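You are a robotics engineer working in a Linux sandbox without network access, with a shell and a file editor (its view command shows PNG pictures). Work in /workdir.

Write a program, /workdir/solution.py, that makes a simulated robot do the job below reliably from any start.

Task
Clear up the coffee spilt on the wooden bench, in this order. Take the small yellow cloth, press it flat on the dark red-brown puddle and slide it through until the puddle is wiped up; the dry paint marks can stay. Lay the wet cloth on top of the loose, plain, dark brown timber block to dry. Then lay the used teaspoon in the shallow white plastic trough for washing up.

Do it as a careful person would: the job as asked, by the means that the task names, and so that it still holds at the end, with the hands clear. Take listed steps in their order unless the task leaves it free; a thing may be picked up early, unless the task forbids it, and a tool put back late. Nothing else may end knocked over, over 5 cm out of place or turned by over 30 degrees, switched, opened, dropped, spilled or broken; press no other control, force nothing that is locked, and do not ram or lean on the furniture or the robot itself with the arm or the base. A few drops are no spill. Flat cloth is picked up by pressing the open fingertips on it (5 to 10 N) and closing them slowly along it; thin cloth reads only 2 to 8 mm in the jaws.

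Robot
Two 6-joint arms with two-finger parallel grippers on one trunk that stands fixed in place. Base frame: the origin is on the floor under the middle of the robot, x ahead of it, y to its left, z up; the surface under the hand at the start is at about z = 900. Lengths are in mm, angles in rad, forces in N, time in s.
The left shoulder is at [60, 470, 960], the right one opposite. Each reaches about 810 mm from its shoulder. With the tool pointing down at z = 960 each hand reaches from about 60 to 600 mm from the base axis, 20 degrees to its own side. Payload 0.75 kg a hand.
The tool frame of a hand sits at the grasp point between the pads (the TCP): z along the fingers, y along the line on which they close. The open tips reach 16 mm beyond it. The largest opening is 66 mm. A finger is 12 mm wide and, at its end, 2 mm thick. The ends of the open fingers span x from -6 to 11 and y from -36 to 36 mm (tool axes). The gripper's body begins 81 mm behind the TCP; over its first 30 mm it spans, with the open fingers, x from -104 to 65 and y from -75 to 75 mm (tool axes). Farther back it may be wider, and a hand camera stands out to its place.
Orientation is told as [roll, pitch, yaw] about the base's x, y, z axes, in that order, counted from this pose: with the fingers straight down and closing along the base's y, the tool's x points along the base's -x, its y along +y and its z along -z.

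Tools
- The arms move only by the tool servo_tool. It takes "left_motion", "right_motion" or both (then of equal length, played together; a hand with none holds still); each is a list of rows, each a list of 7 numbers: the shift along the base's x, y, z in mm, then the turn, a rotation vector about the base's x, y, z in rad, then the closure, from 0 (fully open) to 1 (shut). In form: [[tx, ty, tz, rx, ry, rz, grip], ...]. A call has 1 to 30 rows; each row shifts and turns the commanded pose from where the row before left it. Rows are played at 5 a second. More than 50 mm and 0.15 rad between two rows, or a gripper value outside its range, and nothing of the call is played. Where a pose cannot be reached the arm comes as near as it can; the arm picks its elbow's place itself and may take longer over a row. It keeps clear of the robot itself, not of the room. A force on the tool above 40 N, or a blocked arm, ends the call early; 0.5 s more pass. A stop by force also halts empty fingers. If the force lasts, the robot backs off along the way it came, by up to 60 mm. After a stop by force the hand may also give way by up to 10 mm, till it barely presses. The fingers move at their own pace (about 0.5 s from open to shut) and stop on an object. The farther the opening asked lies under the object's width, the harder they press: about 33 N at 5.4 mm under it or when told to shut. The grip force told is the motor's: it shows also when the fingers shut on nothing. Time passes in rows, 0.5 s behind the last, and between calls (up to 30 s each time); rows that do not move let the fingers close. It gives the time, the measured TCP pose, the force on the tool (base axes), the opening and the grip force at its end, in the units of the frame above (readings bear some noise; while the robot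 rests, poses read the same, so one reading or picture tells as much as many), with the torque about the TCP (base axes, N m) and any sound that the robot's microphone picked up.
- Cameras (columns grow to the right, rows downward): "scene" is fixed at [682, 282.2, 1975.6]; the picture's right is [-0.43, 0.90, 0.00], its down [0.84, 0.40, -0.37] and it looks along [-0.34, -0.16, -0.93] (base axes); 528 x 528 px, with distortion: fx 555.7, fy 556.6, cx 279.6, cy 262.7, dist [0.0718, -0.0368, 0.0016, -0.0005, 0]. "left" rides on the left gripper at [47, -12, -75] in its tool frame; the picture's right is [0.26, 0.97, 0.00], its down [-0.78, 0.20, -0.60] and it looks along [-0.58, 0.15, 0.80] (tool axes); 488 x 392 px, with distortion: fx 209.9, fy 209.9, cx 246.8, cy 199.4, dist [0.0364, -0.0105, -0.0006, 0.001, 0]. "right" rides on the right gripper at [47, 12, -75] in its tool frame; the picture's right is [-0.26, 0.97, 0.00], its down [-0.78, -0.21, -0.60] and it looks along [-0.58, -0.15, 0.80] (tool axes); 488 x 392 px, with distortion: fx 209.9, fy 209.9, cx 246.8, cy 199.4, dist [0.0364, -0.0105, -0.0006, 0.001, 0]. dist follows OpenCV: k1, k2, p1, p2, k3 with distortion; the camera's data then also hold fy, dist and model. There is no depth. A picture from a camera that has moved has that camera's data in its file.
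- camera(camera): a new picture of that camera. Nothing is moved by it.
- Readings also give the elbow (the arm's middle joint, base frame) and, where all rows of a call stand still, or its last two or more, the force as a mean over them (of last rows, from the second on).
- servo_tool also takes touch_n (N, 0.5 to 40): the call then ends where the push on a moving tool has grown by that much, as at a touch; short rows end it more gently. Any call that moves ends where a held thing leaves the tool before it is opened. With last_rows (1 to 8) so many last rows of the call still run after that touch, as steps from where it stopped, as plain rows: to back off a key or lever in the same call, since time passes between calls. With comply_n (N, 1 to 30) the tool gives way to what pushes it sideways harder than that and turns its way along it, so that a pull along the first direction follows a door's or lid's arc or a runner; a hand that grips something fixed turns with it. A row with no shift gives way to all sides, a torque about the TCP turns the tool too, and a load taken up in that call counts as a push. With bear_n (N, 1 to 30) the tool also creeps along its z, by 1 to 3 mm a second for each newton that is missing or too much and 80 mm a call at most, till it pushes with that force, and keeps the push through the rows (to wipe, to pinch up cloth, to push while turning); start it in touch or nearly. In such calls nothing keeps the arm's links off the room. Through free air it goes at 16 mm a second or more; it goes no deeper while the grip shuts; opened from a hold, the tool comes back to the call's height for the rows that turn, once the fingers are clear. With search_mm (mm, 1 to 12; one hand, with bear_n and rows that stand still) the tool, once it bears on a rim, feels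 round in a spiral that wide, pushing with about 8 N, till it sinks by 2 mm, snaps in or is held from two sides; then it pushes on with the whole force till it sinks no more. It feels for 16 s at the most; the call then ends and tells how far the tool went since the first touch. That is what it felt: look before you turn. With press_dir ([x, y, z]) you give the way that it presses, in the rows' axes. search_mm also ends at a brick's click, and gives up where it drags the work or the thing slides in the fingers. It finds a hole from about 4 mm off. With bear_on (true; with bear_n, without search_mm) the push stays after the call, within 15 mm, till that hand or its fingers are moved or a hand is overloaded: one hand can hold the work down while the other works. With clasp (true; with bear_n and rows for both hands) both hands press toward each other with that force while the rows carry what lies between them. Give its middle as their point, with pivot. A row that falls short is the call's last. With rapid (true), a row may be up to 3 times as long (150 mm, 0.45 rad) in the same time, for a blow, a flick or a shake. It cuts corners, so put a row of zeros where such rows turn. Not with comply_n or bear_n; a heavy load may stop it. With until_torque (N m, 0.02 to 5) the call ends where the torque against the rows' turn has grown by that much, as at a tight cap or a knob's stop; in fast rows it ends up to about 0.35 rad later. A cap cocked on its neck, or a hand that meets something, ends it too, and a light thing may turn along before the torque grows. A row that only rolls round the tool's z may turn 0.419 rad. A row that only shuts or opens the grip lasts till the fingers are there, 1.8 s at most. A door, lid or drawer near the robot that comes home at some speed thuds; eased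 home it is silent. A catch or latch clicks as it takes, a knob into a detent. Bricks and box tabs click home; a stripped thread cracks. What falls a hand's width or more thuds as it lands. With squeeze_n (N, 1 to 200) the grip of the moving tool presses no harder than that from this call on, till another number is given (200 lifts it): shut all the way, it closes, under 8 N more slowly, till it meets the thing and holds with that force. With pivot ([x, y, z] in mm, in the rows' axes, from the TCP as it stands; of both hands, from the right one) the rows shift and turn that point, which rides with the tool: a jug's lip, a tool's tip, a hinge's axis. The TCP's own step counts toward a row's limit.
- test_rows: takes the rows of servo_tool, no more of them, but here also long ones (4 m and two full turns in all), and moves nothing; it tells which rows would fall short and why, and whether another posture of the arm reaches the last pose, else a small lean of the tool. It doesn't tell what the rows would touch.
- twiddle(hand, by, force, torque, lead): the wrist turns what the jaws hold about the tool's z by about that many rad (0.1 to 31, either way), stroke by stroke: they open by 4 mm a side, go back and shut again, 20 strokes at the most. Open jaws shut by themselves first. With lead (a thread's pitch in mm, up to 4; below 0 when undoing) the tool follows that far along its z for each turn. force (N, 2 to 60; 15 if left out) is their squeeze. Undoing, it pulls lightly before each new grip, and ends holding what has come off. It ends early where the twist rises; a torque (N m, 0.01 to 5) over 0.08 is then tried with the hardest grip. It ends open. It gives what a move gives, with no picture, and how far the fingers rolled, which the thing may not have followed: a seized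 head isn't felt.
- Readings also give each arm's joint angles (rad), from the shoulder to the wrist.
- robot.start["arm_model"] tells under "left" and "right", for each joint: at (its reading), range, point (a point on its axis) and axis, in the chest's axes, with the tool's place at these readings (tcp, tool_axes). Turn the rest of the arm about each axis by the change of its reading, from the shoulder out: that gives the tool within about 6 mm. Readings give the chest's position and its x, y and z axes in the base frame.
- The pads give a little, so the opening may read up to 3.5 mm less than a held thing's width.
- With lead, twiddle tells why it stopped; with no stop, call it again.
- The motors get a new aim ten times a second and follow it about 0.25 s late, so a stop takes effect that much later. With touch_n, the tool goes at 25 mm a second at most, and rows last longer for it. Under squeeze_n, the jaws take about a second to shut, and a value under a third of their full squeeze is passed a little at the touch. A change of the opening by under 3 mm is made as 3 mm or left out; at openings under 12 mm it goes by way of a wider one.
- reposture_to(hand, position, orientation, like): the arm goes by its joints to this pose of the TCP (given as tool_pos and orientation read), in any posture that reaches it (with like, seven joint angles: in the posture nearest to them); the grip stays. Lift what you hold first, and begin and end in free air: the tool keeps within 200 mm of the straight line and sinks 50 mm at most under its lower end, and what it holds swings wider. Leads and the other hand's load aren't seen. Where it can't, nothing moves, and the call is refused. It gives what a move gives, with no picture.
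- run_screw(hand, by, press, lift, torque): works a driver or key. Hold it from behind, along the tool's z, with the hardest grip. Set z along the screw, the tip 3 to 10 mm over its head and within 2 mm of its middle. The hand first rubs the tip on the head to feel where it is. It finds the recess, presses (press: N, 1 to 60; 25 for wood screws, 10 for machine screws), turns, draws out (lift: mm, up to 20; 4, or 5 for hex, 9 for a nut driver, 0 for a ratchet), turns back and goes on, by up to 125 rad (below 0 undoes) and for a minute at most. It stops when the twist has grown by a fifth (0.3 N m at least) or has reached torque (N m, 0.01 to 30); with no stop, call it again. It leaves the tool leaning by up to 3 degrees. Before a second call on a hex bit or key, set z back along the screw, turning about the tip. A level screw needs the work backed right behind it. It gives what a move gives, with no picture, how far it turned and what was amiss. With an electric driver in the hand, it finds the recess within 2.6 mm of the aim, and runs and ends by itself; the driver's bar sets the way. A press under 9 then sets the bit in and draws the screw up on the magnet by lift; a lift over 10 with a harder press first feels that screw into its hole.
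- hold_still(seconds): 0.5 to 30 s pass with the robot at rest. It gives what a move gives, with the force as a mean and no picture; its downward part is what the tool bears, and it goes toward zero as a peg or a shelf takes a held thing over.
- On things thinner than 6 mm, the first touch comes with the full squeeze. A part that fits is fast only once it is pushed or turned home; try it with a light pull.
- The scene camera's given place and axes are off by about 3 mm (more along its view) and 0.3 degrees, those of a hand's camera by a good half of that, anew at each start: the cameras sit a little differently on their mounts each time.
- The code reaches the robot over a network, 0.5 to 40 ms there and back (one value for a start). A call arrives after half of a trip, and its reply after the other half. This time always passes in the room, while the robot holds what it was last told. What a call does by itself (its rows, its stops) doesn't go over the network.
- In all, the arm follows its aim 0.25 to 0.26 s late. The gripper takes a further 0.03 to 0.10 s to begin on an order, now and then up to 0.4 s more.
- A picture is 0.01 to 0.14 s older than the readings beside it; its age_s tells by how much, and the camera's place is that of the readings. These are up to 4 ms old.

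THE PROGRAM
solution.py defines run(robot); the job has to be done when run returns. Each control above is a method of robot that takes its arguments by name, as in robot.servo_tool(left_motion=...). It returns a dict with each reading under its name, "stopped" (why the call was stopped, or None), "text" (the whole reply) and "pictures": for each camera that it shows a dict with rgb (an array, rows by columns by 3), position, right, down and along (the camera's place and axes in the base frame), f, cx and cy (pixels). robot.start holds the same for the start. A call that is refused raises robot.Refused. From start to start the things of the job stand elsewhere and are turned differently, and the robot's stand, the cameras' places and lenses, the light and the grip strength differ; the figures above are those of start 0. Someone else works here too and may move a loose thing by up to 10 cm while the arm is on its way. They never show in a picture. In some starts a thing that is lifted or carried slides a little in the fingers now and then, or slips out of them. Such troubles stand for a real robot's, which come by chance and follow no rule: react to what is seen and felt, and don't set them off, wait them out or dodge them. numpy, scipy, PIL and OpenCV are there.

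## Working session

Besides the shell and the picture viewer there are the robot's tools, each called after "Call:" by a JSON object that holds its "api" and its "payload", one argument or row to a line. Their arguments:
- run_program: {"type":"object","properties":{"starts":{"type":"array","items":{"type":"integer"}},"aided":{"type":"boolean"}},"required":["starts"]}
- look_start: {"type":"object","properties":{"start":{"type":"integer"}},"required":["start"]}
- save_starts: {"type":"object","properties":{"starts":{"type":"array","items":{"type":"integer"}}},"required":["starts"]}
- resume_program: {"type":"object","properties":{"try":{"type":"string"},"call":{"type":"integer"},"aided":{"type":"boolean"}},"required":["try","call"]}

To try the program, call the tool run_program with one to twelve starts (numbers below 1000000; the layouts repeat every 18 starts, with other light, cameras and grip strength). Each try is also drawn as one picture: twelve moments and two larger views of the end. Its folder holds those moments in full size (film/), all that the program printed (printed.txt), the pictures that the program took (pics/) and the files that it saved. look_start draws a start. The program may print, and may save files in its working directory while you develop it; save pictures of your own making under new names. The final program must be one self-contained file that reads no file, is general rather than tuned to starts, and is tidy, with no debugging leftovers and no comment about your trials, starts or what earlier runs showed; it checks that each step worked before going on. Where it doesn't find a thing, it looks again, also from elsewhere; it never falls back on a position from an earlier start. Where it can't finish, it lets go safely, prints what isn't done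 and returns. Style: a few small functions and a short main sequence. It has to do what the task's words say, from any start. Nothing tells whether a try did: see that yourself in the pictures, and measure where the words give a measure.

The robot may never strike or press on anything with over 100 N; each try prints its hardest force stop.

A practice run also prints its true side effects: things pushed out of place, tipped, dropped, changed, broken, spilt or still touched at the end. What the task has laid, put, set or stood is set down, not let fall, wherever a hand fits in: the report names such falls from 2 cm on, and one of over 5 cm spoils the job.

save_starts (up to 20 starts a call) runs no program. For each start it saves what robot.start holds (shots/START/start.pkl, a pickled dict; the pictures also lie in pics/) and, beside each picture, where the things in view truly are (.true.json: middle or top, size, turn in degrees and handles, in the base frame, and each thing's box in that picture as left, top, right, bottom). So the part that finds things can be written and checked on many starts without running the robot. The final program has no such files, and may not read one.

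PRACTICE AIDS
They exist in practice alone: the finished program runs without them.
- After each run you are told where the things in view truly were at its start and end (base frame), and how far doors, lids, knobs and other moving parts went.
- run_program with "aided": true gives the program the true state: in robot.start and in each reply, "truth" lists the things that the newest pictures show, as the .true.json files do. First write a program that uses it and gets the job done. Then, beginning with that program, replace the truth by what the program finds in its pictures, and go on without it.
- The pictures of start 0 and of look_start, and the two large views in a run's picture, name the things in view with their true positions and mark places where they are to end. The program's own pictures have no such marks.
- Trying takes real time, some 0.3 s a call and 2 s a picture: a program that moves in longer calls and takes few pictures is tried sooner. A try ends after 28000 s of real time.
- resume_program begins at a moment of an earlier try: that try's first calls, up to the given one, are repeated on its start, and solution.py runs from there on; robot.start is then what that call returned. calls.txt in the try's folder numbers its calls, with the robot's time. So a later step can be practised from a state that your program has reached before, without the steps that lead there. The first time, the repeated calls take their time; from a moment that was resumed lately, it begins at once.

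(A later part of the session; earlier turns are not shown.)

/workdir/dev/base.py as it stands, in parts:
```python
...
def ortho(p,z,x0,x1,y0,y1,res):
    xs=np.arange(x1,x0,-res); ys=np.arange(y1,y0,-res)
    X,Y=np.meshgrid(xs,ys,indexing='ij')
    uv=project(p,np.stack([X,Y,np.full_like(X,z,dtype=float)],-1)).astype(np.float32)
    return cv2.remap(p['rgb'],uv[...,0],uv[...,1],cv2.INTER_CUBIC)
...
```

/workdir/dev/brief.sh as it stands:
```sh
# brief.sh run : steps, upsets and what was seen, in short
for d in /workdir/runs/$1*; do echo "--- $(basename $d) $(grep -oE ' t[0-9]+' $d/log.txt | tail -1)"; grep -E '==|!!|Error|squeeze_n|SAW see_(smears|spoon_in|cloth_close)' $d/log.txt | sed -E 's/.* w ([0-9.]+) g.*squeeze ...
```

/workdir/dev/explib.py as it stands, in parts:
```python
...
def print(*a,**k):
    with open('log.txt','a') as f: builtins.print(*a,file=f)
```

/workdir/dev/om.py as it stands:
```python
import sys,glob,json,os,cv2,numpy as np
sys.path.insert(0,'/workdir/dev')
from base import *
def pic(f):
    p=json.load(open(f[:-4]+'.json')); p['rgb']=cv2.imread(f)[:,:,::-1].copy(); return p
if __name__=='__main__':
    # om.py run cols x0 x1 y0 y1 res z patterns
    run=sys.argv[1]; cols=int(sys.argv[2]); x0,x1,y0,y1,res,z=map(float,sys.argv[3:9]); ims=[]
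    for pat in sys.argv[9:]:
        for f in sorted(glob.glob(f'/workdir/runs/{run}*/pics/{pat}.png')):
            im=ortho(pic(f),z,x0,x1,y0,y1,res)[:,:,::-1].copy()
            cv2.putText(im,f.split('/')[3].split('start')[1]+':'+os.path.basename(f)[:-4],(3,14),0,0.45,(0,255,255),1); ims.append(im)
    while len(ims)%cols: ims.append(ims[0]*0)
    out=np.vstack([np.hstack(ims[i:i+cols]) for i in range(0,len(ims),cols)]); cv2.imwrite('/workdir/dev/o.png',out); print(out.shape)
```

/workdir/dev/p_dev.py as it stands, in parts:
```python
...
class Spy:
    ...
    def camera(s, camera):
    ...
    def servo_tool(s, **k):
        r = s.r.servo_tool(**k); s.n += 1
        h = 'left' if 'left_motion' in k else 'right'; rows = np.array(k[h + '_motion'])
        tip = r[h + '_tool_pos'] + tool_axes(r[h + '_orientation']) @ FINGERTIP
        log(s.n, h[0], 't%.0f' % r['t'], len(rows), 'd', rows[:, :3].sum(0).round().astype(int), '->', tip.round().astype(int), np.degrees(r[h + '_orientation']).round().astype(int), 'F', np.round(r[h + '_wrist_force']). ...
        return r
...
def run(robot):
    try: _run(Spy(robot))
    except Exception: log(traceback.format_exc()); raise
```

```bash
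cd /workdir/dev; sh brief.sh 014; sed -n '/== take_spoon/,$p' ../runs/014_start8/log.txt | cut -c1-140 | head -150
```

```text
--- 014_start1  t314
take_cloth;cloth_close [716. 168.] 0.58;cloth_close [716. 166.] 0.57;w=3.0;wipe;smears None 0.00;lay_cloth;spoon_in None 0.25;take_spoon;close_on_spoon;w=5.7;!! UPSET the fingers are empty;spoon_in None 0.25;take_spoon;close_on_spoon;w=5.7;lay_spoon;spoon_in None 0.25;take_spoon;close_on_spoon;w=6.3;!! UPSET the fingers are empty;spoon_in None 0.25;take_spoon;close_on_spoon;w=6.3;lay_spoon;spoon_in [ 392. -114.] 0.46;
--- 014_start10  t345
take_cloth;cloth_close [722. 118.] 0.80;cloth_close [724. 118.] 0.82;w=5.4;wipe;smears None 0.00;lay_cloth;spoon_in None 0.25;take_spoon;close_on_spoon;w=6.1;lay_spoon;spoon_in None 0.25;take_spoon;close_on_spoon;w=2.1;lay_spoon;!! UPSET something is in the spoon's way;lay_spoon;!! UPSET something is in the spoon's way;lay_spoon;!! UPSET something is in the spoon's way;lay_spoon;!! UPSET something is in the spoon's way;lay_spoon;!! UPSET something is in the spoon's way;lay_spoon;spoon_in [ 266. -196.] 0.46;
--- 014_start5  t166
take_cloth;cloth_close [724. 112.] 0.44;w=3.7;wipe;smears None 0.00;lay_cloth;spoon_in None 0.25;take_spoon;close_on_spoon;w=5.5;lay_spoon;spoon_in [ 358. -220.] 0.47;
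--- 014_start8  t314
take_cloth;cloth_close [726. 124.] 0.44;w=3.1;wipe;smears None 0.00;lay_cloth;spoon_in None 0.25;take_spoon;close_on_spoon;w=6.0;lay_spoon;spoon_in None 0.25;take_spoon;!! UPSET the spoon has been moved;spoon_in None 0.25;take_spoon;!! UPSET the spoon has been moved;spoon_in None 0.25;!! STUCK the spoon is nowhere to be seen;
== take_spoon
60 l t119 1 d [0 0 0] -> [ 327  695 1128] [-2  0 40] F [0 1 1] w 65.8 g 0.1 
61 l t124 20 d [ -63 -589 -103] -> [ 265  115 1022] [  0   0 -60] F [-8 14 -7] w 65.8 g 0.0 
62 PIC 13 left ['look', 'take_spoon', 'g']
   SAW see_spoon [272.  80.] 348° h0 a1648 0.64
63 l t128 1 d [0 0 0] -> [ 265  112 1022] [  0   0 -60] F [-5 10 -5] w 31.8 g 0.0 
64 l t130 7 d [-21 -24 -32] -> [245  86 995] [  0   0 -12] F [ 1 -1  6] w 31.8 g 0.1 
65 l t131 2 d [ -2   0 -53] -> [241  86 943] [  0   0 -12] F [ 2 -1  6] w 31.8 g 0.0 
66 PIC 14 left ['look', 'take_spoon', 'g']
   SAW see_spoon [272.  86.] 352° h0 a1624 0.67
== close_on_spoon
67 l t135 3 d [ 23   1 -25] -> [263  86 916] [ 0  0 -8] F [0 0 6] w 31.8 g 0.0 
68 l t138 12 d [0 0 0] -> [264  87 904] [ 0  0 -8] F [-1  0  5] w 31.8 g 0.2 bear_n=2 
69 l t141 3 d [0 0 0] -> [263  86 902] [ 0  0 -8] F [0 3 4] w 6.0 g 11.2 squeeze_n=10 
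70 l t142 1 d [0 0 0] -> [263  86 902] [ 0  0 -8] F [0 2 4] w 6.0 g 11.2 
71 l t143 6 d [ 0  0 78] -> [263  88 961] [ 2  2 -8] F [ 1 -1 -8] w 6.0 g 11.7 
72 l t144 2 d [ 0 -1 19] -> [263  87 981] [ 0  0 -8] F [ 2 -2 -7] w 6.0 g 11.1 
   SAW handover_place [236.  48.] 88° h0 a0 0.00
== lay_spoon
73 l t148 13 d [-30 -42   4] -> [ 237   48 1000] [ -3  -1 -91] F [-4 10 -2] w 6.0 g 11.7 
74 l t148 1 d [ -2   0 -15] -> [236  46 989] [  0   0 -92] F [ 1 -2  6] w 6.0 g 10.8 
75 l t150 6 d [  0   2 -64] -> [236  48 926] [  0   0 -92] F [ 2 -2  6] w 6.0 g 11.0 
76 l t154 14 d [0 0 0] -> [236  48 902] [  0   0 -92] F [ 3 -4 12] w 6.1 g 10.9 bear_n=3 
77 l t155 6 d [0 0 0] -> [243  48 903] [  1   0 -91] F [4 1 9] w 27.0 g 0.1 
78 l t157 6 d [ 0  0 80] -> [236  50 957] [  0   3 -92] F [ 0  0 -9] w 27.8 g 0.0 
79 l t158 2 d [ 6 -1 26] -> [241  45 982] [  1   0 -91] F [ 0 -2 -7] w 27.8 g 0.0 
80 l t159 2 d [ 0  0 28] -> [ 243   44 1013] [  1  -1 -91] F [ 0  2 -8] w 27.8 g 0.1 
81 l t164 23 d [ 87 656 107] -> [ 326  695 1137] [ 1 -2 40] F [ -9  -9 -11] w 27.8 g 0.0 
82 PIC 15 scene ['overview', 'pictures', 'find']
      TRUE spoon [237, 34, 907] -93.0 0 
   SAW see_trough [340. -70.] 84° h0 a33748 0.59
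83 PIC 16 scene ['overview', 'put_spoon_in_trough', 'run']
   SAW see_spoon_in None 0.25
84 PIC 17 scene ['overview', 'pictures', 'find']
   SAW see_spoon None 0.30
85 l t172 1 d [0 0 0] -> [ 327  697 1138] [ 1 -2 40] F [0 1 0] w 65.8 g 0.1 
86 l t175 11 d [  77 -299   12] -> [ 403  404 1150] [  1   0 -11] F [-14   2 -13] w 65.8 g 0.1 
87 PIC 18 left ['look', 'survey', 'pictures']
88 l t178 11 d [-76 294 -30] -> [ 326  691 1123] [ 0  0 39] F [-10  -8  -9] w 65.8 g 0.1 
   SAW see_spoon None 0.30
89 l t182 1 d [0 0 0] -> [ 326  693 1123] [ 0  0 40] F [-7 -8 -7] w 65.8 g 0.0 
90 l t186 17 d [ -49 -501   27] -> [ 278  196 1148] [  0   0 -51] F [ -9  12 -13] w 65.8 g 0.1 
91 PIC 19 left ['look', 'survey', 'pictures']
92 l t190 17 d [ 49 503 -28] -> [ 327  692 1119] [ 0  0 39] F [-10  -9 -10] w 65.8 g 0.1 
   SAW see_spoon [230.  34.] 84° h0 a1616 0.31
== take_spoon
93 r t193 1 d [0 0 0] -> [ 327 -698 1123] [  1   0 -40] F [0 1 0] w 66.0 g 0.1 
94 r t198 24 d [-108  708 -100] -> [ 219    6 1021] [ 0 -4 71] F [ -7 -25 -11] w 66.0 g 0.0 
95 PIC 20 right ['look', 'take_spoon', 'g']
   SAW see_spoon [236.  32.] 268° h0 a1588 0.60
96 r t203 1 d [0 0 0] -> [ 219    6 1021] [ 0 -3 71] F [ -7 -24 -11] w 31.9 g 0.0 
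97 r t204 3 d [ 16  13 -31] -> [234  17 992] [ 0  0 88] F [-10 -27 -10] w 31.9 g 0.1 
98 r t205 2 d [  2   1 -50] -> [236  18 942] [ 0  0 88] F [ 5 12  6] w 31.9 g 0.1 
99 PIC 21 right ['look', 'take_spoon', 'g']
   SAW see_spoon None 0.30
!! UPSET the spoon has been moved
100 r t210 5 d [ 0  0 68] -> [ 237   19 1010] [ 0  0 88] F [-11 -29 -13] w 31.9 g 0.0 
101 r t215 25 d [  93 -720  110] -> [ 328 -692 1123] [  0   0 -39] F [-11  10 -13] w 31.9 g 0.1 
102 PIC 22 scene ['overview', 'pictures', 'find']
   SAW see_trough [340. -70.] 84° h0 a33748 0.59
103 PIC 23 scene ['overview', 'put_spoon_in_trough', 'run']
   SAW see_spoon_in None 0.25
104 PIC 24 scene ['overview', 'pictures', 'find']
   SAW see_spoon None 0.30
105 l t223 1 d [0 0 0] -> [ 328  695 1118] [ 0  1 39] F [-2 -1 -1] w 65.8 g 0.1 
106 l t226 11 d [  75 -297   32] -> [ 402  402 1151] [  0   0 -11] F [-13   3 -13] w 65.8 g 0.1 
107 PIC 25 left ['look', 'survey', 'pictures']
108 l t229 11 d [-75 296 -31] -> [ 329  693 1121] [ 0  0 39] F [-9 -9 -9] w 65.8 g 0.1 
   SAW see_spoon None 0.30
109 l t233 1 d [0 0 0] -> [ 329  694 1122] [ 0  0 39] F [-7 -8 -7] w 65.8 g 0.1 
110 l t237 17 d [ -52 -503   28] -> [ 278  197 1149] [  0   0 -50] F [ -8  11 -12] w 65.8 g 0.0 
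111 PIC 26 left ['look', 'survey', 'pictures']
112 l t241 17 d [ 50 503 -29] -> [ 325  692 1120] [ 0  0 39] F [-11  -9  -9] w 65.8 g 0.2 
   SAW see_spoon [230.  32.] 84° h0 a1616 0.34
== take_spoon
113 r t245 1 d [0 0 0] -> [ 330 -694 1124] [  0   0 -40] F [-4  5 -5] w 66.0 g 0.1 
114 r t250 24 d [-111  702 -100] -> [ 221   -1 1018] [ 0 -3 71] F [ -8 -23 -10] w 66.0 g 0.0 
115 PIC 27 right ['look', 'take_spoon', 'g']
   SAW see_spoon [236.  32.] 268° h0 a1588 0.56
116 r t254 1 d [0 0 0] -> [ 221    1 1019] [ 0 -3 71] F [-1 -5  0] w 31.9 g 0.1 
117 r t255 3 d [ 14  18 -29] -> [232  18 991] [ 0  0 88] F [-10 -26 -10] w 31.9 g 0.0 
118 r t256 2 d [  3   0 -49] -> [237  19 942] [ 0  0 88] F [ 4 10  6] w 31.9 g 0.0 
119 PIC 28 right ['look', 'take_spoon', 'g']
   SAW see_spoon None 0.30
!! UPSET the spoon has been moved
120 r t261 5 d [ 0  0 68] -> [ 237   19 1010] [ 0  0 88] F [-11 -29 -12] w 31.9 g 0.1 
121 r t266 25 d [  92 -719  110] -> [ 327 -692 1121] [  0   0 -40] F [-11   9 -12] w 31.9 g 0.1 
122 PIC 29 scene ['overview', 'pictures', 'find']
   SAW see_trough [340. -70.] 84° h0 a33748 0.59
123 PIC 30 scene ['overview', 'put_spoon_in_trough', 'run']
   SAW see_spoon_in None 0.25
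124 PIC 31 scene ['overview', 'pictures', 'find']
   SAW see_spoon None 0.30
125 l t276 1 d [0 0 0] -> [ 326  695 1120] [ 0  0 39] F [-3 -2 -3] w 65.8 g 0.1 
126 l t279 11 d [  77 -297   30] -> [ 403  401 1150] [  0   0 -11] F [-14   2 -13] w 65.8 g 0.0 
127 PIC 32 left ['look', 'survey', 'pictures']
128 l t281 11 d [-76 297 -30] -> [ 327  692 1121] [ 0  0 39] F [-7 -6 -6] w 65.8 g 0.1 
   SAW see_spoon None 0.30
129 l t285 1 d [0 0 0] -> [ 328  694 1121] [ 0  0 39] F [-2 -4 -2] w 65.8 g 0.1 
130 l t289 17 d [ -51 -503   29] -> [ 280  198 1148] [  0   0 -51] F [ -8  11 -12] w 65.8 g 0.1 
131 PIC 33 left ['look', 'survey', 'pictures']
132 l t293 17 d [ 48 501 -28] -> [ 326  690 1123] [ 0  0 39] F [-10  -8 -11] w 65.8 g 0.1 
   SAW see_spoon None 0.30
133 r t297 1 d [0 0 0] -> [ 328 -695 1122] [  0   0 -40] F [-1  0  2] w 66.0 g 0.1 
134 r t300 11 d [ 76 297  28] -> [ 401 -401 1150] [ 0  0 11] F [-16  -4 -15] w 66.0 g 0.1 
135 PIC 34 right ['look', 'survey', 'pictures']
136 r t303 11 d [ -75 -297  -30] -> [ 326 -692 1121] [  0   0 -39] F [-11  10 -11] w 66.0 g 0.0 
   SAW see_spoon None 0.30
137 r t307 1 d [0 0 0] -> [ 327 -693 1121] [  0   0 -39] F [-8  8 -7] w 66.0 g 0.1 
138 r t311 17 d [-50 502  29] -> [ 279 -200 1148] [ 0  0 51] F [ -9 -12 -15] w 66.0 g 0.1 
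139 PIC 35 right ['look', 'survey', 'pictures']
140 r t314 17 d [  49 -499  -28] -> [ 326 -690 1119] [  0   0 -39] F [-11   9 -11] w 66.0 g 0.0 
   SAW see_spoon None 0.30
141 PIC 36 scene ['overview', 'pictures', 'find']
   SAW see_spoon None 0.30
!! STUCK the spoon is nowhere to be seen
```

```bash
cd /workdir/dev; cat > sp.py <<'E'
import sys,glob,cv2,numpy as np
from lib import *
from base import ortho
# sp.py cols run_start:PICINDEX[@x,y,z] ... by the PIC number of the log
cols=int(sys.argv[1]); ims=[]
for a in sys.argv[2:]:
    spec,_,at=a.partition('@'); run,n=spec.split(':'); r,s=run.split('_')
    f=[f for f in sorted(glob.glob(f'/workdir/runs/{int(r):03d}_start{s}/pics/*.png')) if '/000_' not in f][int(n)-1]
    if at:
        x,y,z=map(float,at.split(',')); im=ortho(pic(f),900+z,x-125,x+125,y-156,y+156,1.0)[:,:,::-1].copy()
    else: im=cv2.resize(cv2.imread(f),(312,250),interpolation=cv2.INTER_AREA)
    cv2.putText(im,spec,(3,14),0,0.45,(0,255,255),1); ims.append(im)
while len(ims)%cols: ims.append(ims[0]*0)
cv2.imwrite('m.png',np.vstack([np.hstack(ims[i:i+cols]) for i in range(0,len(ims),cols)]))
E
python3 sp.py 4 14_8:17@260,40,7 14_8:19@260,40,7 14_8:20 14_8:21 14_8:20@260,40,7 14_8:21@260,40,7 14_8:19 14_8:14 && echo ok; sed -n '/== close_on_spoon/,$p' ../runs/014_start1/log.txt | grep -vE 'PIC|see_trough|spoon_in' | cut -c1-140 | head -60
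```

```text
ok
== close_on_spoon
78 l t144 3 d [  0 -23 -25] -> [299 138 913] [ -1   1 -76] F [-9 13 -1] w 32.1 g 0.0 
79 l t145 1 d [ 1 -6  6] -> [301 131 917] [  0   0 -76] F [-9 15 -3] w 32.1 g 0.0 
80 l t148 12 d [0 0 0] -> [302 127 910] [  0  -1 -76] F [ 2 -2  7] w 32.1 g 0.0 bear_n=2 
81 l t151 3 d [0 0 0] -> [302 127 908] [  0  -1 -76] F [ 2 -2  8] w 5.7 g 9.5 squeeze_n=10 
82 l t152 1 d [0 0 0] -> [302 127 908] [  0  -1 -76] F [ 2 -1  8] w 5.7 g 9.9 
83 l t153 5 d [ 0  0 72] -> [301 130 936] [ -1   2 -76] F [-3  5 -2] w 0.0 g 24.2 STOP stopped in row 4 (left hand): the held thing left the
!! UPSET the fingers are empty
84 l t155 5 d [ 0  0 74] -> [302 129 996] [ -1   4 -76] F [ 0 -1 -9] w 0.0 g 23.9 
85 l t160 20 d [ 27 572 124] -> [ 327  694 1138] [ 1 -2 40] F [-11 -10 -13] w 0.0 g 24.2 
      TRUE spoon [294, 138, 907] 107.0 18 
   SAW see_spoon [298. 136.] 104° h0 a1652 0.55
== take_spoon
89 l t168 1 d [0 0 0] -> [ 327  696 1139] [ 1 -2 40] F [-11 -11 -13] w 66.0 g 0.1 
90 l t172 19 d [ -43 -546 -114] -> [ 284  159 1023] [  0   0 -54] F [-9 13 -6] w 66.0 g 0.0 
   SAW see_spoon [306. 144.] 104° h0 a1652 0.62
92 l t178 1 d [0 0 0] -> [ 285  156 1023] [  0   0 -54] F [-4  8 -2] w 33.0 g 0.1 
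93 l t179 4 d [ 17   1 -33] -> [302 155 995] [  0  -1 -76] F [ 1 -2  7] w 33.0 g 0.1 
94 l t180 2 d [  1   2 -53] -> [302 157 943] [  0   0 -76] F [ 1 -3  6] w 33.0 g 0.0 
   SAW see_spoon [302. 142.] 104° h0 a1652 0.66
== close_on_spoon
96 l t184 3 d [  2 -23 -25] -> [303 140 912] [  0   1 -76] F [-9 13 -2] w 33.0 g 0.0 
97 l t185 1 d [ 1 -5  6] -> [305 134 916] [  0   0 -76] F [-8 13 -3] w 33.0 g 0.0 
98 l t188 12 d [0 0 0] -> [307 130 909] [  0  -1 -76] F [ 3 -2  8] w 33.0 g 0.0 bear_n=2 
99 l t191 3 d [0 0 0] -> [306 130 907] [  0  -1 -76] F [1 0 5] w 5.7 g 10.0 squeeze_n=10 
100 l t191 1 d [0 0 0] -> [306 130 907] [  0  -1 -76] F [1 0 4] w 5.7 g 10.0 
101 l t193 5 d [ 0  0 73] -> [306 132 960] [ -1   1 -76] F [ 1  0 -9] w 5.4 g 9.5 
102 l t194 2 d [ 1 -1 20] -> [307 129 980] [  0   0 -76] F [ 3 -4 -5] w 5.4 g 9.0 
   SAW handover_place [308.  36.] 46° h0 a0 0.00
== lay_spoon
103 l t197 9 d [ -1 -92   5] -> [309  38 999] [   1   -3 -133] F [-12  21  -9] w 5.7 g 9.5 
104 l t198 1 d [ -1  -2 -14] -> [307  35 986] [   0   -1 -134] F [-11  20  -6] w 5.7 g 10.1 
105 l t199 6 d [  1   1 -61] -> [307  35 929] [   1   -1 -133] F [ 2 -2  6] w 5.7 g 9.5 
106 l t203 14 d [0 0 0] -> [308  34 904] [   1   -1 -133] F [ 3 -6  8] w 2.7 g 8.6 bear_n=3 
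107 l t205 6 d [0 0 0] -> [307  35 901] [   1   -1 -133] F [-2  1  4] w 27.9 g 0.1 
108 l t207 6 d [ 0  0 80] -> [307  36 959] [  -2    0 -133] F [-2  3 -8] w 27.9 g 0.0 
109 l t208 2 d [ 0  0 22] -> [308  34 978] [   0   -1 -133] F [ 1  1 -9] w 27.9 g 0.1 
110 l t209 3 d [ 0  0 32] -> [ 309   34 1018] [   1   -1 -133] F [-4  8 -9] w 27.9 g 0.1 
111 l t214 26 d [ 23 665 102] -> [ 326  694 1136] [ 2  0 39] F [-11  -9 -13] w 27.9 g 0.0 
      TRUE spoon [307, 44, 907] 70.0 18 
   SAW see_spoon [312.  42.] 68° h0 a1616 0.61
== take_spoon
115 r t223 1 d [0 0 0] -> [ 328 -698 1125] [  1   0 -40] F [0 1 0] w 66.0 g 0.0 
116 r t228 24 d [ -41  696 -108] -> [ 289   -7 1015] [  0 -14  63] F [ -9 -18  -7] w 66.0 g 0.0 
   SAW see_spoon [310.  14.] 72° h0 a1624 0.63
118 r t232 1 d [0 0 0] -> [ 289   -4 1016] [  0 -14  64] F [-3 -9 -1] w 32.1 g 0.1 
119 r t233 3 d [ 14  -6 -26] -> [298 -14 989] [ 1  0 72] F [-14 -22  -8] w 32.1 g 0.1 
120 r t234 2 d [  2  -1 -47] -> [301 -13 943] [ 0  0 72] F [4 8 5] w 32.1 g 0.1 
   SAW see_spoon [310.  20.] 72° h0 a1624 0.68
== close_on_spoon
122 r t239 4 d [  7  26 -25] -> [309   9 917] [ 0  0 72] F [-12 -25  -6] w 32.1 g 0.0 
123 r t240 1 d [-2  3  1] -> [308  13 918] [ 0  0 72] F [-12 -24  -4] w 32.1 g 0.2 
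124 r t242 12 d [0 0 0] -> [309  15 900] [ 0 -1 72] F [5 9 9] w 31.8 g 0.2 bear_n=2 
125 r t246 3 d [0 0 0] -> [311  13 900] [-1  0 72] F [-2 -6  6] w 6.3 g 10.0 squeeze_n=10 
126 r t246 1 d [0 0 0] -> [311  13 900] [-1  0 72] F [-1 -6  5] w 6.3 g 10.3 
127 r t249 6 d [ 0  0 80] -> [308  13 973] [ 0  1 72] F [ 8 18  8] w 0.0 g 20.6 STOP stopped in row 6 (right hand): the held thing left the 
!! UPSET the fingers are empty
128 r t250 3 d [ 0  0 37] -> [ 308   13 1002] [ 0  1 72] F [4 8 3] w 0.0 g 20.9 
129 r t255 24 d [  21 -713  118] -> [ 328 -695 1129] [  0  -1 -40] F [-10   8 -11] w 0.0 g 21.4 
      TRUE spoon [281, 22, 907] 59.0 5 
```

View /workdir/dev/m.png

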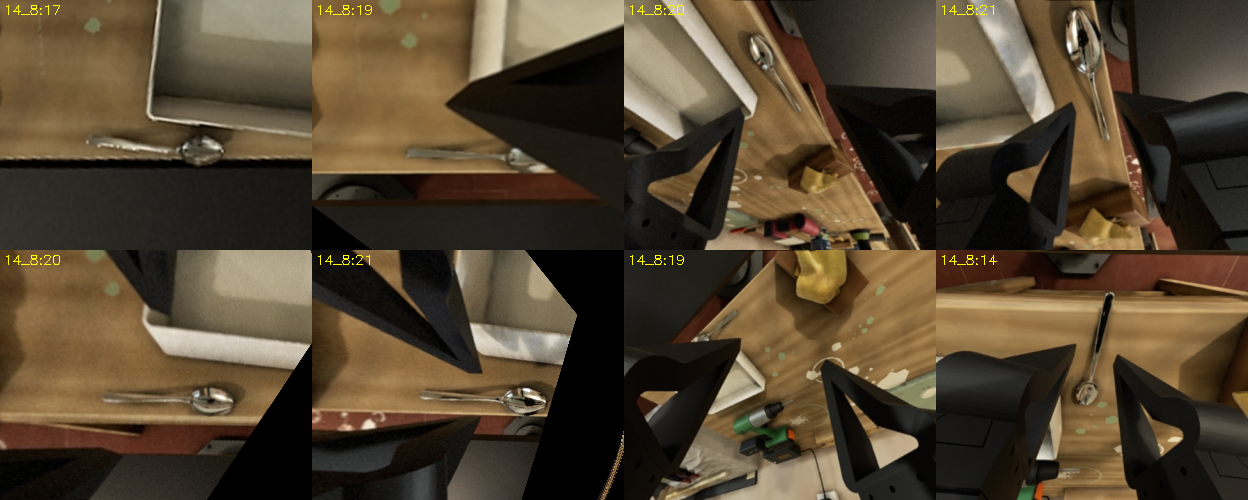

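```bash
cd /workdir/dev; sed -n '/== close_on_spoon/,$p' ../runs/014_start10/log.txt | grep -vE 'see_trough|spoon_in|scene' | cut -c1-140 | sed -n '8,62p';  sed -n '/== close_on_spoon/,$p' ../runs/014_start10/log.txt | tail -14 | cut -c1-140
```

```text
   SAW handover_place [308.  24.] 46° h0 a0 0.00
== lay_spoon
79 l t159 17 d [ 45 -89   5] -> [307  26 998] [  -3   -2 -133] F [-15  26 -11] w 6.1 g 11.7 
80 l t160 1 d [  0  -1 -14] -> [308  22 973] [  -2    1 -134] F [ 11 -20   6] w 6.1 g 11.9 
81 l t160 1 d [ 0  2 12] -> [308  23 981] [   0    1 -134] F [ 15 -27   7] w 6.1 g 11.6 
82 l t162 5 d [  0   1 -56] -> [307  26 927] [   0    1 -134] F [ 12 -24   3] w 6.1 g 11.2 
83 l t165 14 d [0 0 0] -> [307  26 905] [   1    0 -134] F [  9 -17  10] w 6.1 g 11.4 bear_n=3 
84 l t167 6 d [0 0 0] -> [306  26 900] [   1    0 -134] F [ 0 -1 -1] w 27.8 g 0.1 
85 l t169 6 d [ 0  0 80] -> [307  25 970] [   0    0 -133] F [ -5   7 -10] w 27.8 g 0.1 
86 l t170 3 d [ 0  0 40] -> [ 307   25 1024] [   1    0 -134] F [-12  22 -13] w 27.8 g 0.0 
87 l t176 26 d [ 26 674  96] -> [ 329  693 1126] [ 1  1 39] F [-13 -10 -14] w 27.8 g 0.0 
      TRUE spoon [300, 20, 907] -137.0 0 
   SAW see_spoon [292.  24.] 224° h0 a1648 0.60
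== take_spoon
91 r t184 1 d [0 0 0] -> [ 328 -698 1124] [  1   0 -40] F [0 0 1] w 65.9 g 0.1 
92 r t189 24 d [ -53  692 -102] -> [ 276  -12 1023] [ 0 -7 65] F [ -8 -19  -9] w 65.9 g 0.0 
93 PIC 19 right ['look', 'take_spoon', 'g']
   SAW see_spoon [306.  32.] 220° h0 a1628 0.61
94 r t193 1 d [0 0 0] -> [ 275  -10 1023] [ 0 -7 65] F [ -5 -11  -3] w 32.0 g 0.0 
95 r t194 4 d [ 14  27 -36] -> [288  16 986] [-1 -6 40] F [ -8 -23  -7] w 32.0 g 0.1 
96 r t195 2 d [  4   5 -46] -> [291  23 944] [ 0 -6 40] F [2 2 6] w 32.0 g 0.1 
97 PIC 20 right ['look', 'take_spoon', 'g']
   SAW see_spoon [306.  30.] 224° h0 a1648 0.53
== close_on_spoon
98 r t199 3 d [ 21  13 -26] -> [311  33 912] [ 0 -4 43] F [-12 -24  -4] w 32.0 g 0.1 
99 r t200 1 d [0 2 6] -> [313  36 918] [ 0 -4 44] F [-12 -27  -4] w 32.0 g 0.0 
100 r t203 12 d [0 0 0] -> [313  38 901] [ 0 -5 44] F [ 9 18 16] w 32.0 g 0.2 bear_n=2 
101 r t206 3 d [0 0 0] -> [319  34 901] [ 0 -5 44] F [ -4 -16   4] w 2.1 g 12.4 squeeze_n=10 
102 r t207 1 d [0 0 0] -> [319  34 901] [ 0 -5 44] F [ -5 -15   4] w 2.1 g 12.1 
103 r t209 6 d [ 0  0 79] -> [315  38 975] [ 0 -5 44] F [-13 -25  -7] w 2.1 g 12.8 
104 r t212 11 d [ -63 -303   20] -> [ 252 -264  994] [ 1  0 80] F [ 9 11  1] w 2.1 g 12.0 
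      TRUE spoon [246, -285, 1006] -108.0 89 
106 r t214 1 d [ 24 -10   1] -> [ 271 -280  998] [ 0  0 80] F [-8 -7 -5] w 2.1 g 11.6 
      TRUE spoon [265, -301, 1010] -107.0 88 
== lay_spoon
108 r t216 3 d [ 20  83 -13] -> [ 293 -198  985] [ 0 -5 80] F [-8 -9 -3] w 2.1 g 12.0 
109 r t217 2 d [ -1   2 -20] -> [ 295 -191  969] [-1 -6 80] F [2 0 6] w 2.1 g 12.3 
110 r t218 1 d [-3 -4 -4] -> [ 291 -194  963] [ 1 -5 80] F [2 3 7] w 2.1 g 11.9 
111 r t224 27 d [0 0 0] -> [ 292 -195  926] [ 0 -6 80] F [-1  1  6] w 2.1 g 12.2 bear_n=3 
!! UPSET something is in the spoon's way
112 r t225 6 d [ 0  0 84] -> [ 291 -195  992] [ 2 -4 80] F [ 3  2 -9] w 2.1 g 12.5 
113 r t226 2 d [ 1  0 18] -> [ 293 -195 1010] [ 0 -5 80] F [ 2  2 -8] w 2.1 g 11.6 
114 r t230 18 d [  37 -504   40] -> [ 328 -694 1062] [ -1  -1 -40] F [-10   9  -8] w 2.1 g 11.9 
      TRUE spoon [315, -677, 1074] 133.0 86 
      TRUE spoon [316, -677, 1074] 133.0 86 
117 r t236 18 d [-77 432 -67] -> [ 250 -274  997] [ 1  0 79] F [-8 -9 -4] w 2.1 g 12.2 
      TRUE spoon [243, -295, 1009] -109.0 88 
== lay_spoon
119 r t238 3 d [ 38  79 -11] -> [ 288 -194  984] [ 0 -5 80] F [-6 -9 -1] w 2.1 g 12.3 
120 r t239 2 d [  0   0 -19] -> [ 290 -190  971] [-1 -6 80] F [1 1 6] w 2.1 g 12.1 
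121 r t240 1 d [-2 -3 -6] -> [ 287 -192  965] [ 0 -6 80] F [0 1 5] w 2.1 g 11.3 
122 r t246 27 d [0 0 0] -> [ 287 -193  925] [ 0 -5 80] F [0 0 6] w 2.1 g 11.7 bear_n=3 
!! UPSET something is in the spoon's way
123 r t248 6 d [ 0  0 85] -> [ 287 -193  993] [ 2 -3 80] F [ 2  2 -9] w 2.1 g 11.5 
124 r t249 2 d [ 0 -1 17] -> [ 287 -192 1010] [ 0 -5 80] F [ 1  2 -9] w 2.1 g 12.1 
== lay_spoon
163 r t328 4 d [ 35  81 -10] -> [ 288 -193  986] [ 0 -5 81] F [ -8 -10  -3] w 2.1 g 12.1 
164 r t329 2 d [  0   1 -20] -> [ 290 -187  969] [ 0 -6 80] F [0 1 6] w 2.1 g 11.8 
165 r t330 1 d [-2 -5 -4] -> [ 287 -192  962] [ 0 -5 80] F [3 3 6] w 2.1 g 12.0 
166 r t336 27 d [0 0 0] -> [ 288 -193  925] [ 0 -5 79] F [0 0 6] w 2.1 g 12.2 bear_n=3 
167 r t338 6 d [0 0 0] -> [ 288 -193  924] [ 0 -5 79] F [4 2 2] w 28.2 g 0.1 
168 r t340 6 d [ 0  0 80] -> [ 288 -192  988] [ 1 -4 80] F [ 1  2 -8] w 28.2 g 0.1 
169 r t341 2 d [-1  0 17] -> [ 289 -193 1005] [ 0 -5 79] F [ 2  2 -8] w 28.2 g 0.0 
170 r t345 18 d [  40 -506  115] -> [ 326 -692 1134] [ -1  -2 -39] F [-11   8 -12] w 28.2 g 0.0 
171 PIC 38 scene ['overview', 'pictures', 'find']
      TRUE spoon [264, -202, 911] -124.0 18 
   SAW see_trough [ 266. -188.] 80° h0 a33764 0.70
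172 PIC 39 scene ['overview', 'put_spoon_in_trough', 'run']
   SAW see_spoon_in [ 266. -196.] 236° h0 a1620 0.46
```

```bash
cd /workdir/dev; sed -n '80,86p' ../runs/014_start1/calls.txt | cut -c1-160; cat > ../solution.py <<'E'
import numpy as np
def run(robot):
    r = robot.camera(camera='left')
    for k in range(7):
        r = robot.servo_tool(left_motion=[[0,0,12,0,0,0,1]])
        c = robot.camera(camera='left')
        t = [x for x in c.get('truth') or [] if x['name']=='teaspoon']
        print(r['left_tool_pos'], r['left_width'], r['left_grasp_force'], r['stopped'], [(x['centre'], x.get('tilt')) for x in t])
        if r['stopped']: print(r['text'][:300]); break
E
```

```text
80 147.8 s servo_tool
81 150.8 s servo_tool
82 151.6 s servo_tool
83 153.3 s servo_tool
84 154.9 s servo_tool
85 159.5 s servo_tool
86 159.5 s camera
```

Call:
{"api": "resume_program", "payload": {
  "try": "014_start1",
  "call": 82,
  "aided": true
}}

```text
start 1: the program ran to its end; ended at 154 s after 5 calls; force stops 0; side effects: none; picture: runs/015_start1/film.png
truly, at the start (base frame, mm): tack cloth middle [721.0, 171.0, 902.0], its own corners [[766.0, 214.0, 901.0], [762.0, 215.0, 902.0], [762.0, 213.0, 903.0], [765.0, 211.0, 904.0]], 28% lying open; dark timber offcut middle [273.0, 330.0, 922.0], turned -95.0 degrees; teaspoon middle [292.0, 136.0, 907.0], turned 105.0 degrees; paste trough top [366.0, -94.0, 904.0], turned -165.0 degrees; paste trough middle [366.0, -94.0, 925.0], turned -165.0 degrees; green cordless driver chuck middle [540.0, 24.0, 932.0], turned to 0.0 degrees (shut 0.0, open 360.0); green cordless driver middle [604.0, -78.0, 932.0], turned 90.0 degrees; green cordless driver trigger middle [595.0, -70.0, 932.0], slid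 to -0.0 (shut 0.0, open 9.0)
truly, at the end (base frame, mm): tack cloth middle [267.0, 358.0, 952.0], its own corners [[321.0, 359.0, 945.0], [325.0, 367.0, 947.0], [324.0, 369.0, 949.0], [323.0, 353.0, 952.0]], 21% lying open; dark timber offcut middle [273.0, 330.0, 922.0], turned -95.0 degrees; teaspoon middle [294.0, 139.0, 907.0], turned 108.0 degrees; paste trough top [366.0, -94.0, 904.0], turned -165.0 degrees; paste trough middle [366.0, -94.0, 925.0], turned -165.0 degrees; green cordless driver chuck middle [540.0, 24.0, 932.0], turned to 0.0 degrees (shut 0.0, open 360.0); green cordless driver trigger middle [595.0, -70.0, 932.0], slid to -0.0 (shut 0.0, open 9.0); green cordless driver middle [604.0, -78.0, 932.0], turned 90.0 degrees; work glove middle [669.0, -881.0, 938.0]; work glove middle [680.0, -824.0, 923.0]
truly, parts that move: green cordless driver chuck turns from 0 (shut) to 360 (open) degrees: 0 at the start, 0 to 0 on the way, 0 at the end; green cordless driver trigger slides from 0 (shut) to 9 (open) mm: -0 at the start, -0 to -0 on the way, -0 at the end; cordless heat gun trigger slides from 0 (shut) to 9 (open) mm: -0 at the start, -0 to -0 on the way, -0 at the end; left brass screw slides from 0 (shut) to 25 (open) mm: 0 at the start, 0 to 0 on the way, 0 at the end; second brass screw slides from 0 (shut) to 25 (open) mm: 0 at the start, 0 to 0 on the way, 0 at the end; third brass screw slides from 0 (shut) to 25 (open) mm: 0 at the start, 0 to 0 on the way, 0 at the end; battery release latch turns from 0 (shut) to 13 (open) degrees: -0 at the start, -0 to -0 on the way, -0 at the end
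[300.9, 127.1, 925.7] 5.1 7.5 None [([293.0, 139.0, 907.0], 18)]
[300.4, 127.1, 932.9] 0.0 24.5 stopped in row 1 (left hand): the held thing left the tool; the commanded pose is now the measured one [([294.0, 139.0, 907.0], 18)]
t: 153.8
left_tool_pos: [300.4, 127.1, 932.9]
left_orientation: [-0.007, 0.019, -1.328]
left_wrist_force: [-3.0, 4.1, -1.7]
left_wrist_torque: [-0.31, -0.23, 0.0]
left_width: 0.0
left_grasp_force: 24.5
left_joint angles: [0.96, 0.279, 0.0, 1.628, 0.0, 1.255, -0.37]
left_elbow: [139.9, 355.0, 1231.9]
```

```bash
cd /workdir/dev; ls ../runs/015_start1/pics | grep png | tail -4; python3 - <<'E'
import cv2,glob,numpy as np
fs=sorted(glob.glob('/workdir/runs/015_start1/pics/*left.png'))[-3:]
cv2.imwrite('m.png',np.hstack([cv2.resize(cv2.imread(f)[40:240,130:330],(500,500),interpolation=cv2.INTER_CUBIC) for f in fs]))
E
grep -hE "bear_n=[23]" ../runs/014_start*/log.txt -B1 -A1 | cut -c1-120 | grep -v -- '^--' | awk '{print}' | head -0; for s in 1 5 8 10; do echo $s; sed -n '/== close_on_spoon/,$p' ../runs/014_start$s/log.txt | grep -E "bear_n|squeeze" | cut -c1-120 | head -8; done; cat ../runs/014_start1/printed.txt | head
```

```text
105_left.png
107_left.png
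109_left.png
1
80 l t148 12 d [0 0 0] -> [302 127 910] [  0  -1 -76] F [ 2 -2  7] w 32.1 g 0.0 bear_n=2 
81 l t151 3 d [0 0 0] -> [302 127 908] [  0  -1 -76] F [ 2 -2  8] w 5.7 g 9.5 squeeze_n=10 
98 l t188 12 d [0 0 0] -> [307 130 909] [  0  -1 -76] F [ 3 -2  8] w 33.0 g 0.0 bear_n=2 
99 l t191 3 d [0 0 0] -> [306 130 907] [  0  -1 -76] F [1 0 5] w 5.7 g 10.0 squeeze_n=10 
106 l t203 14 d [0 0 0] -> [308  34 904] [   1   -1 -133] F [ 3 -6  8] w 2.7 g 8.6 bear_n=3 
124 r t242 12 d [0 0 0] -> [309  15 900] [ 0 -1 72] F [5 9 9] w 31.8 g 0.2 bear_n=2 
125 r t246 3 d [0 0 0] -> [311  13 900] [-1  0 72] F [-2 -6  6] w 6.3 g 10.0 squeeze_n=10 
142 r t286 12 d [0 0 0] -> [283  -2 901] [ 0 -1 60] F [2 3 5] w 31.8 g 0.1 bear_n=2 
5
72 r t138 12 d [0 0 0] -> [393  -4 901] [  0 -13  -8] F [10 16 14] w 31.5 g 0.0 bear_n=2 
73 r t142 3 d [0 0 0] -> [392  -1 901] [  1 -13  -8] F [-3  0  6] w 5.5 g 9.7 squeeze_n=10 
82 r t157 27 d [0 0 0] -> [ 355 -214  924] [  0 -13  16] F [2 0 6] w 5.5 g 9.5 bear_n=3 
8
68 l t138 12 d [0 0 0] -> [264  87 904] [ 0  0 -8] F [-1  0  5] w 31.8 g 0.2 bear_n=2 
69 l t141 3 d [0 0 0] -> [263  86 902] [ 0  0 -8] F [0 3 4] w 6.0 g 11.2 squeeze_n=10 
76 l t154 14 d [0 0 0] -> [236  48 902] [  0   0 -92] F [ 3 -4 12] w 6.1 g 10.9 bear_n=3 
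10
74 l t148 12 d [0 0 0] -> [258 111 907] [  0   0 -20] F [ 1 -4  8] w 32.0 g 0.0 bear_n=2 
75 l t151 3 d [0 0 0] -> [258 112 905] [  0   0 -20] F [0 0 4] w 6.1 g 11.5 squeeze_n=10 
83 l t165 14 d [0 0 0] -> [307  26 905] [   1    0 -134] F [  9 -17  10] w 6.1 g 11.4 bear_n=3 
100 r t203 12 d [0 0 0] -> [313  38 901] [ 0 -5 44] F [ 9 18 16] w 32.0 g 0.2 bear_n=2 
101 r t206 3 d [0 0 0] -> [319  34 901] [ 0 -5 44] F [ -4 -16   4] w 2.1 g 12.4 squeeze_n=10 
111 r t224 27 d [0 0 0] -> [ 292 -195  926] [ 0 -6 80] F [-1  1  6] w 2.1 g 12.2 bear_n=3 
122 r t246 27 d [0 0 0] -> [ 287 -193  925] [ 0 -5 80] F [0 0 6] w 2.1 g 11.7 bear_n=3 
133 r t269 27 d [0 0 0] -> [ 291 -191  925] [ 0 -5 80] F [1 1 7] w 2.1 g 12.0 bear_n=3 
```

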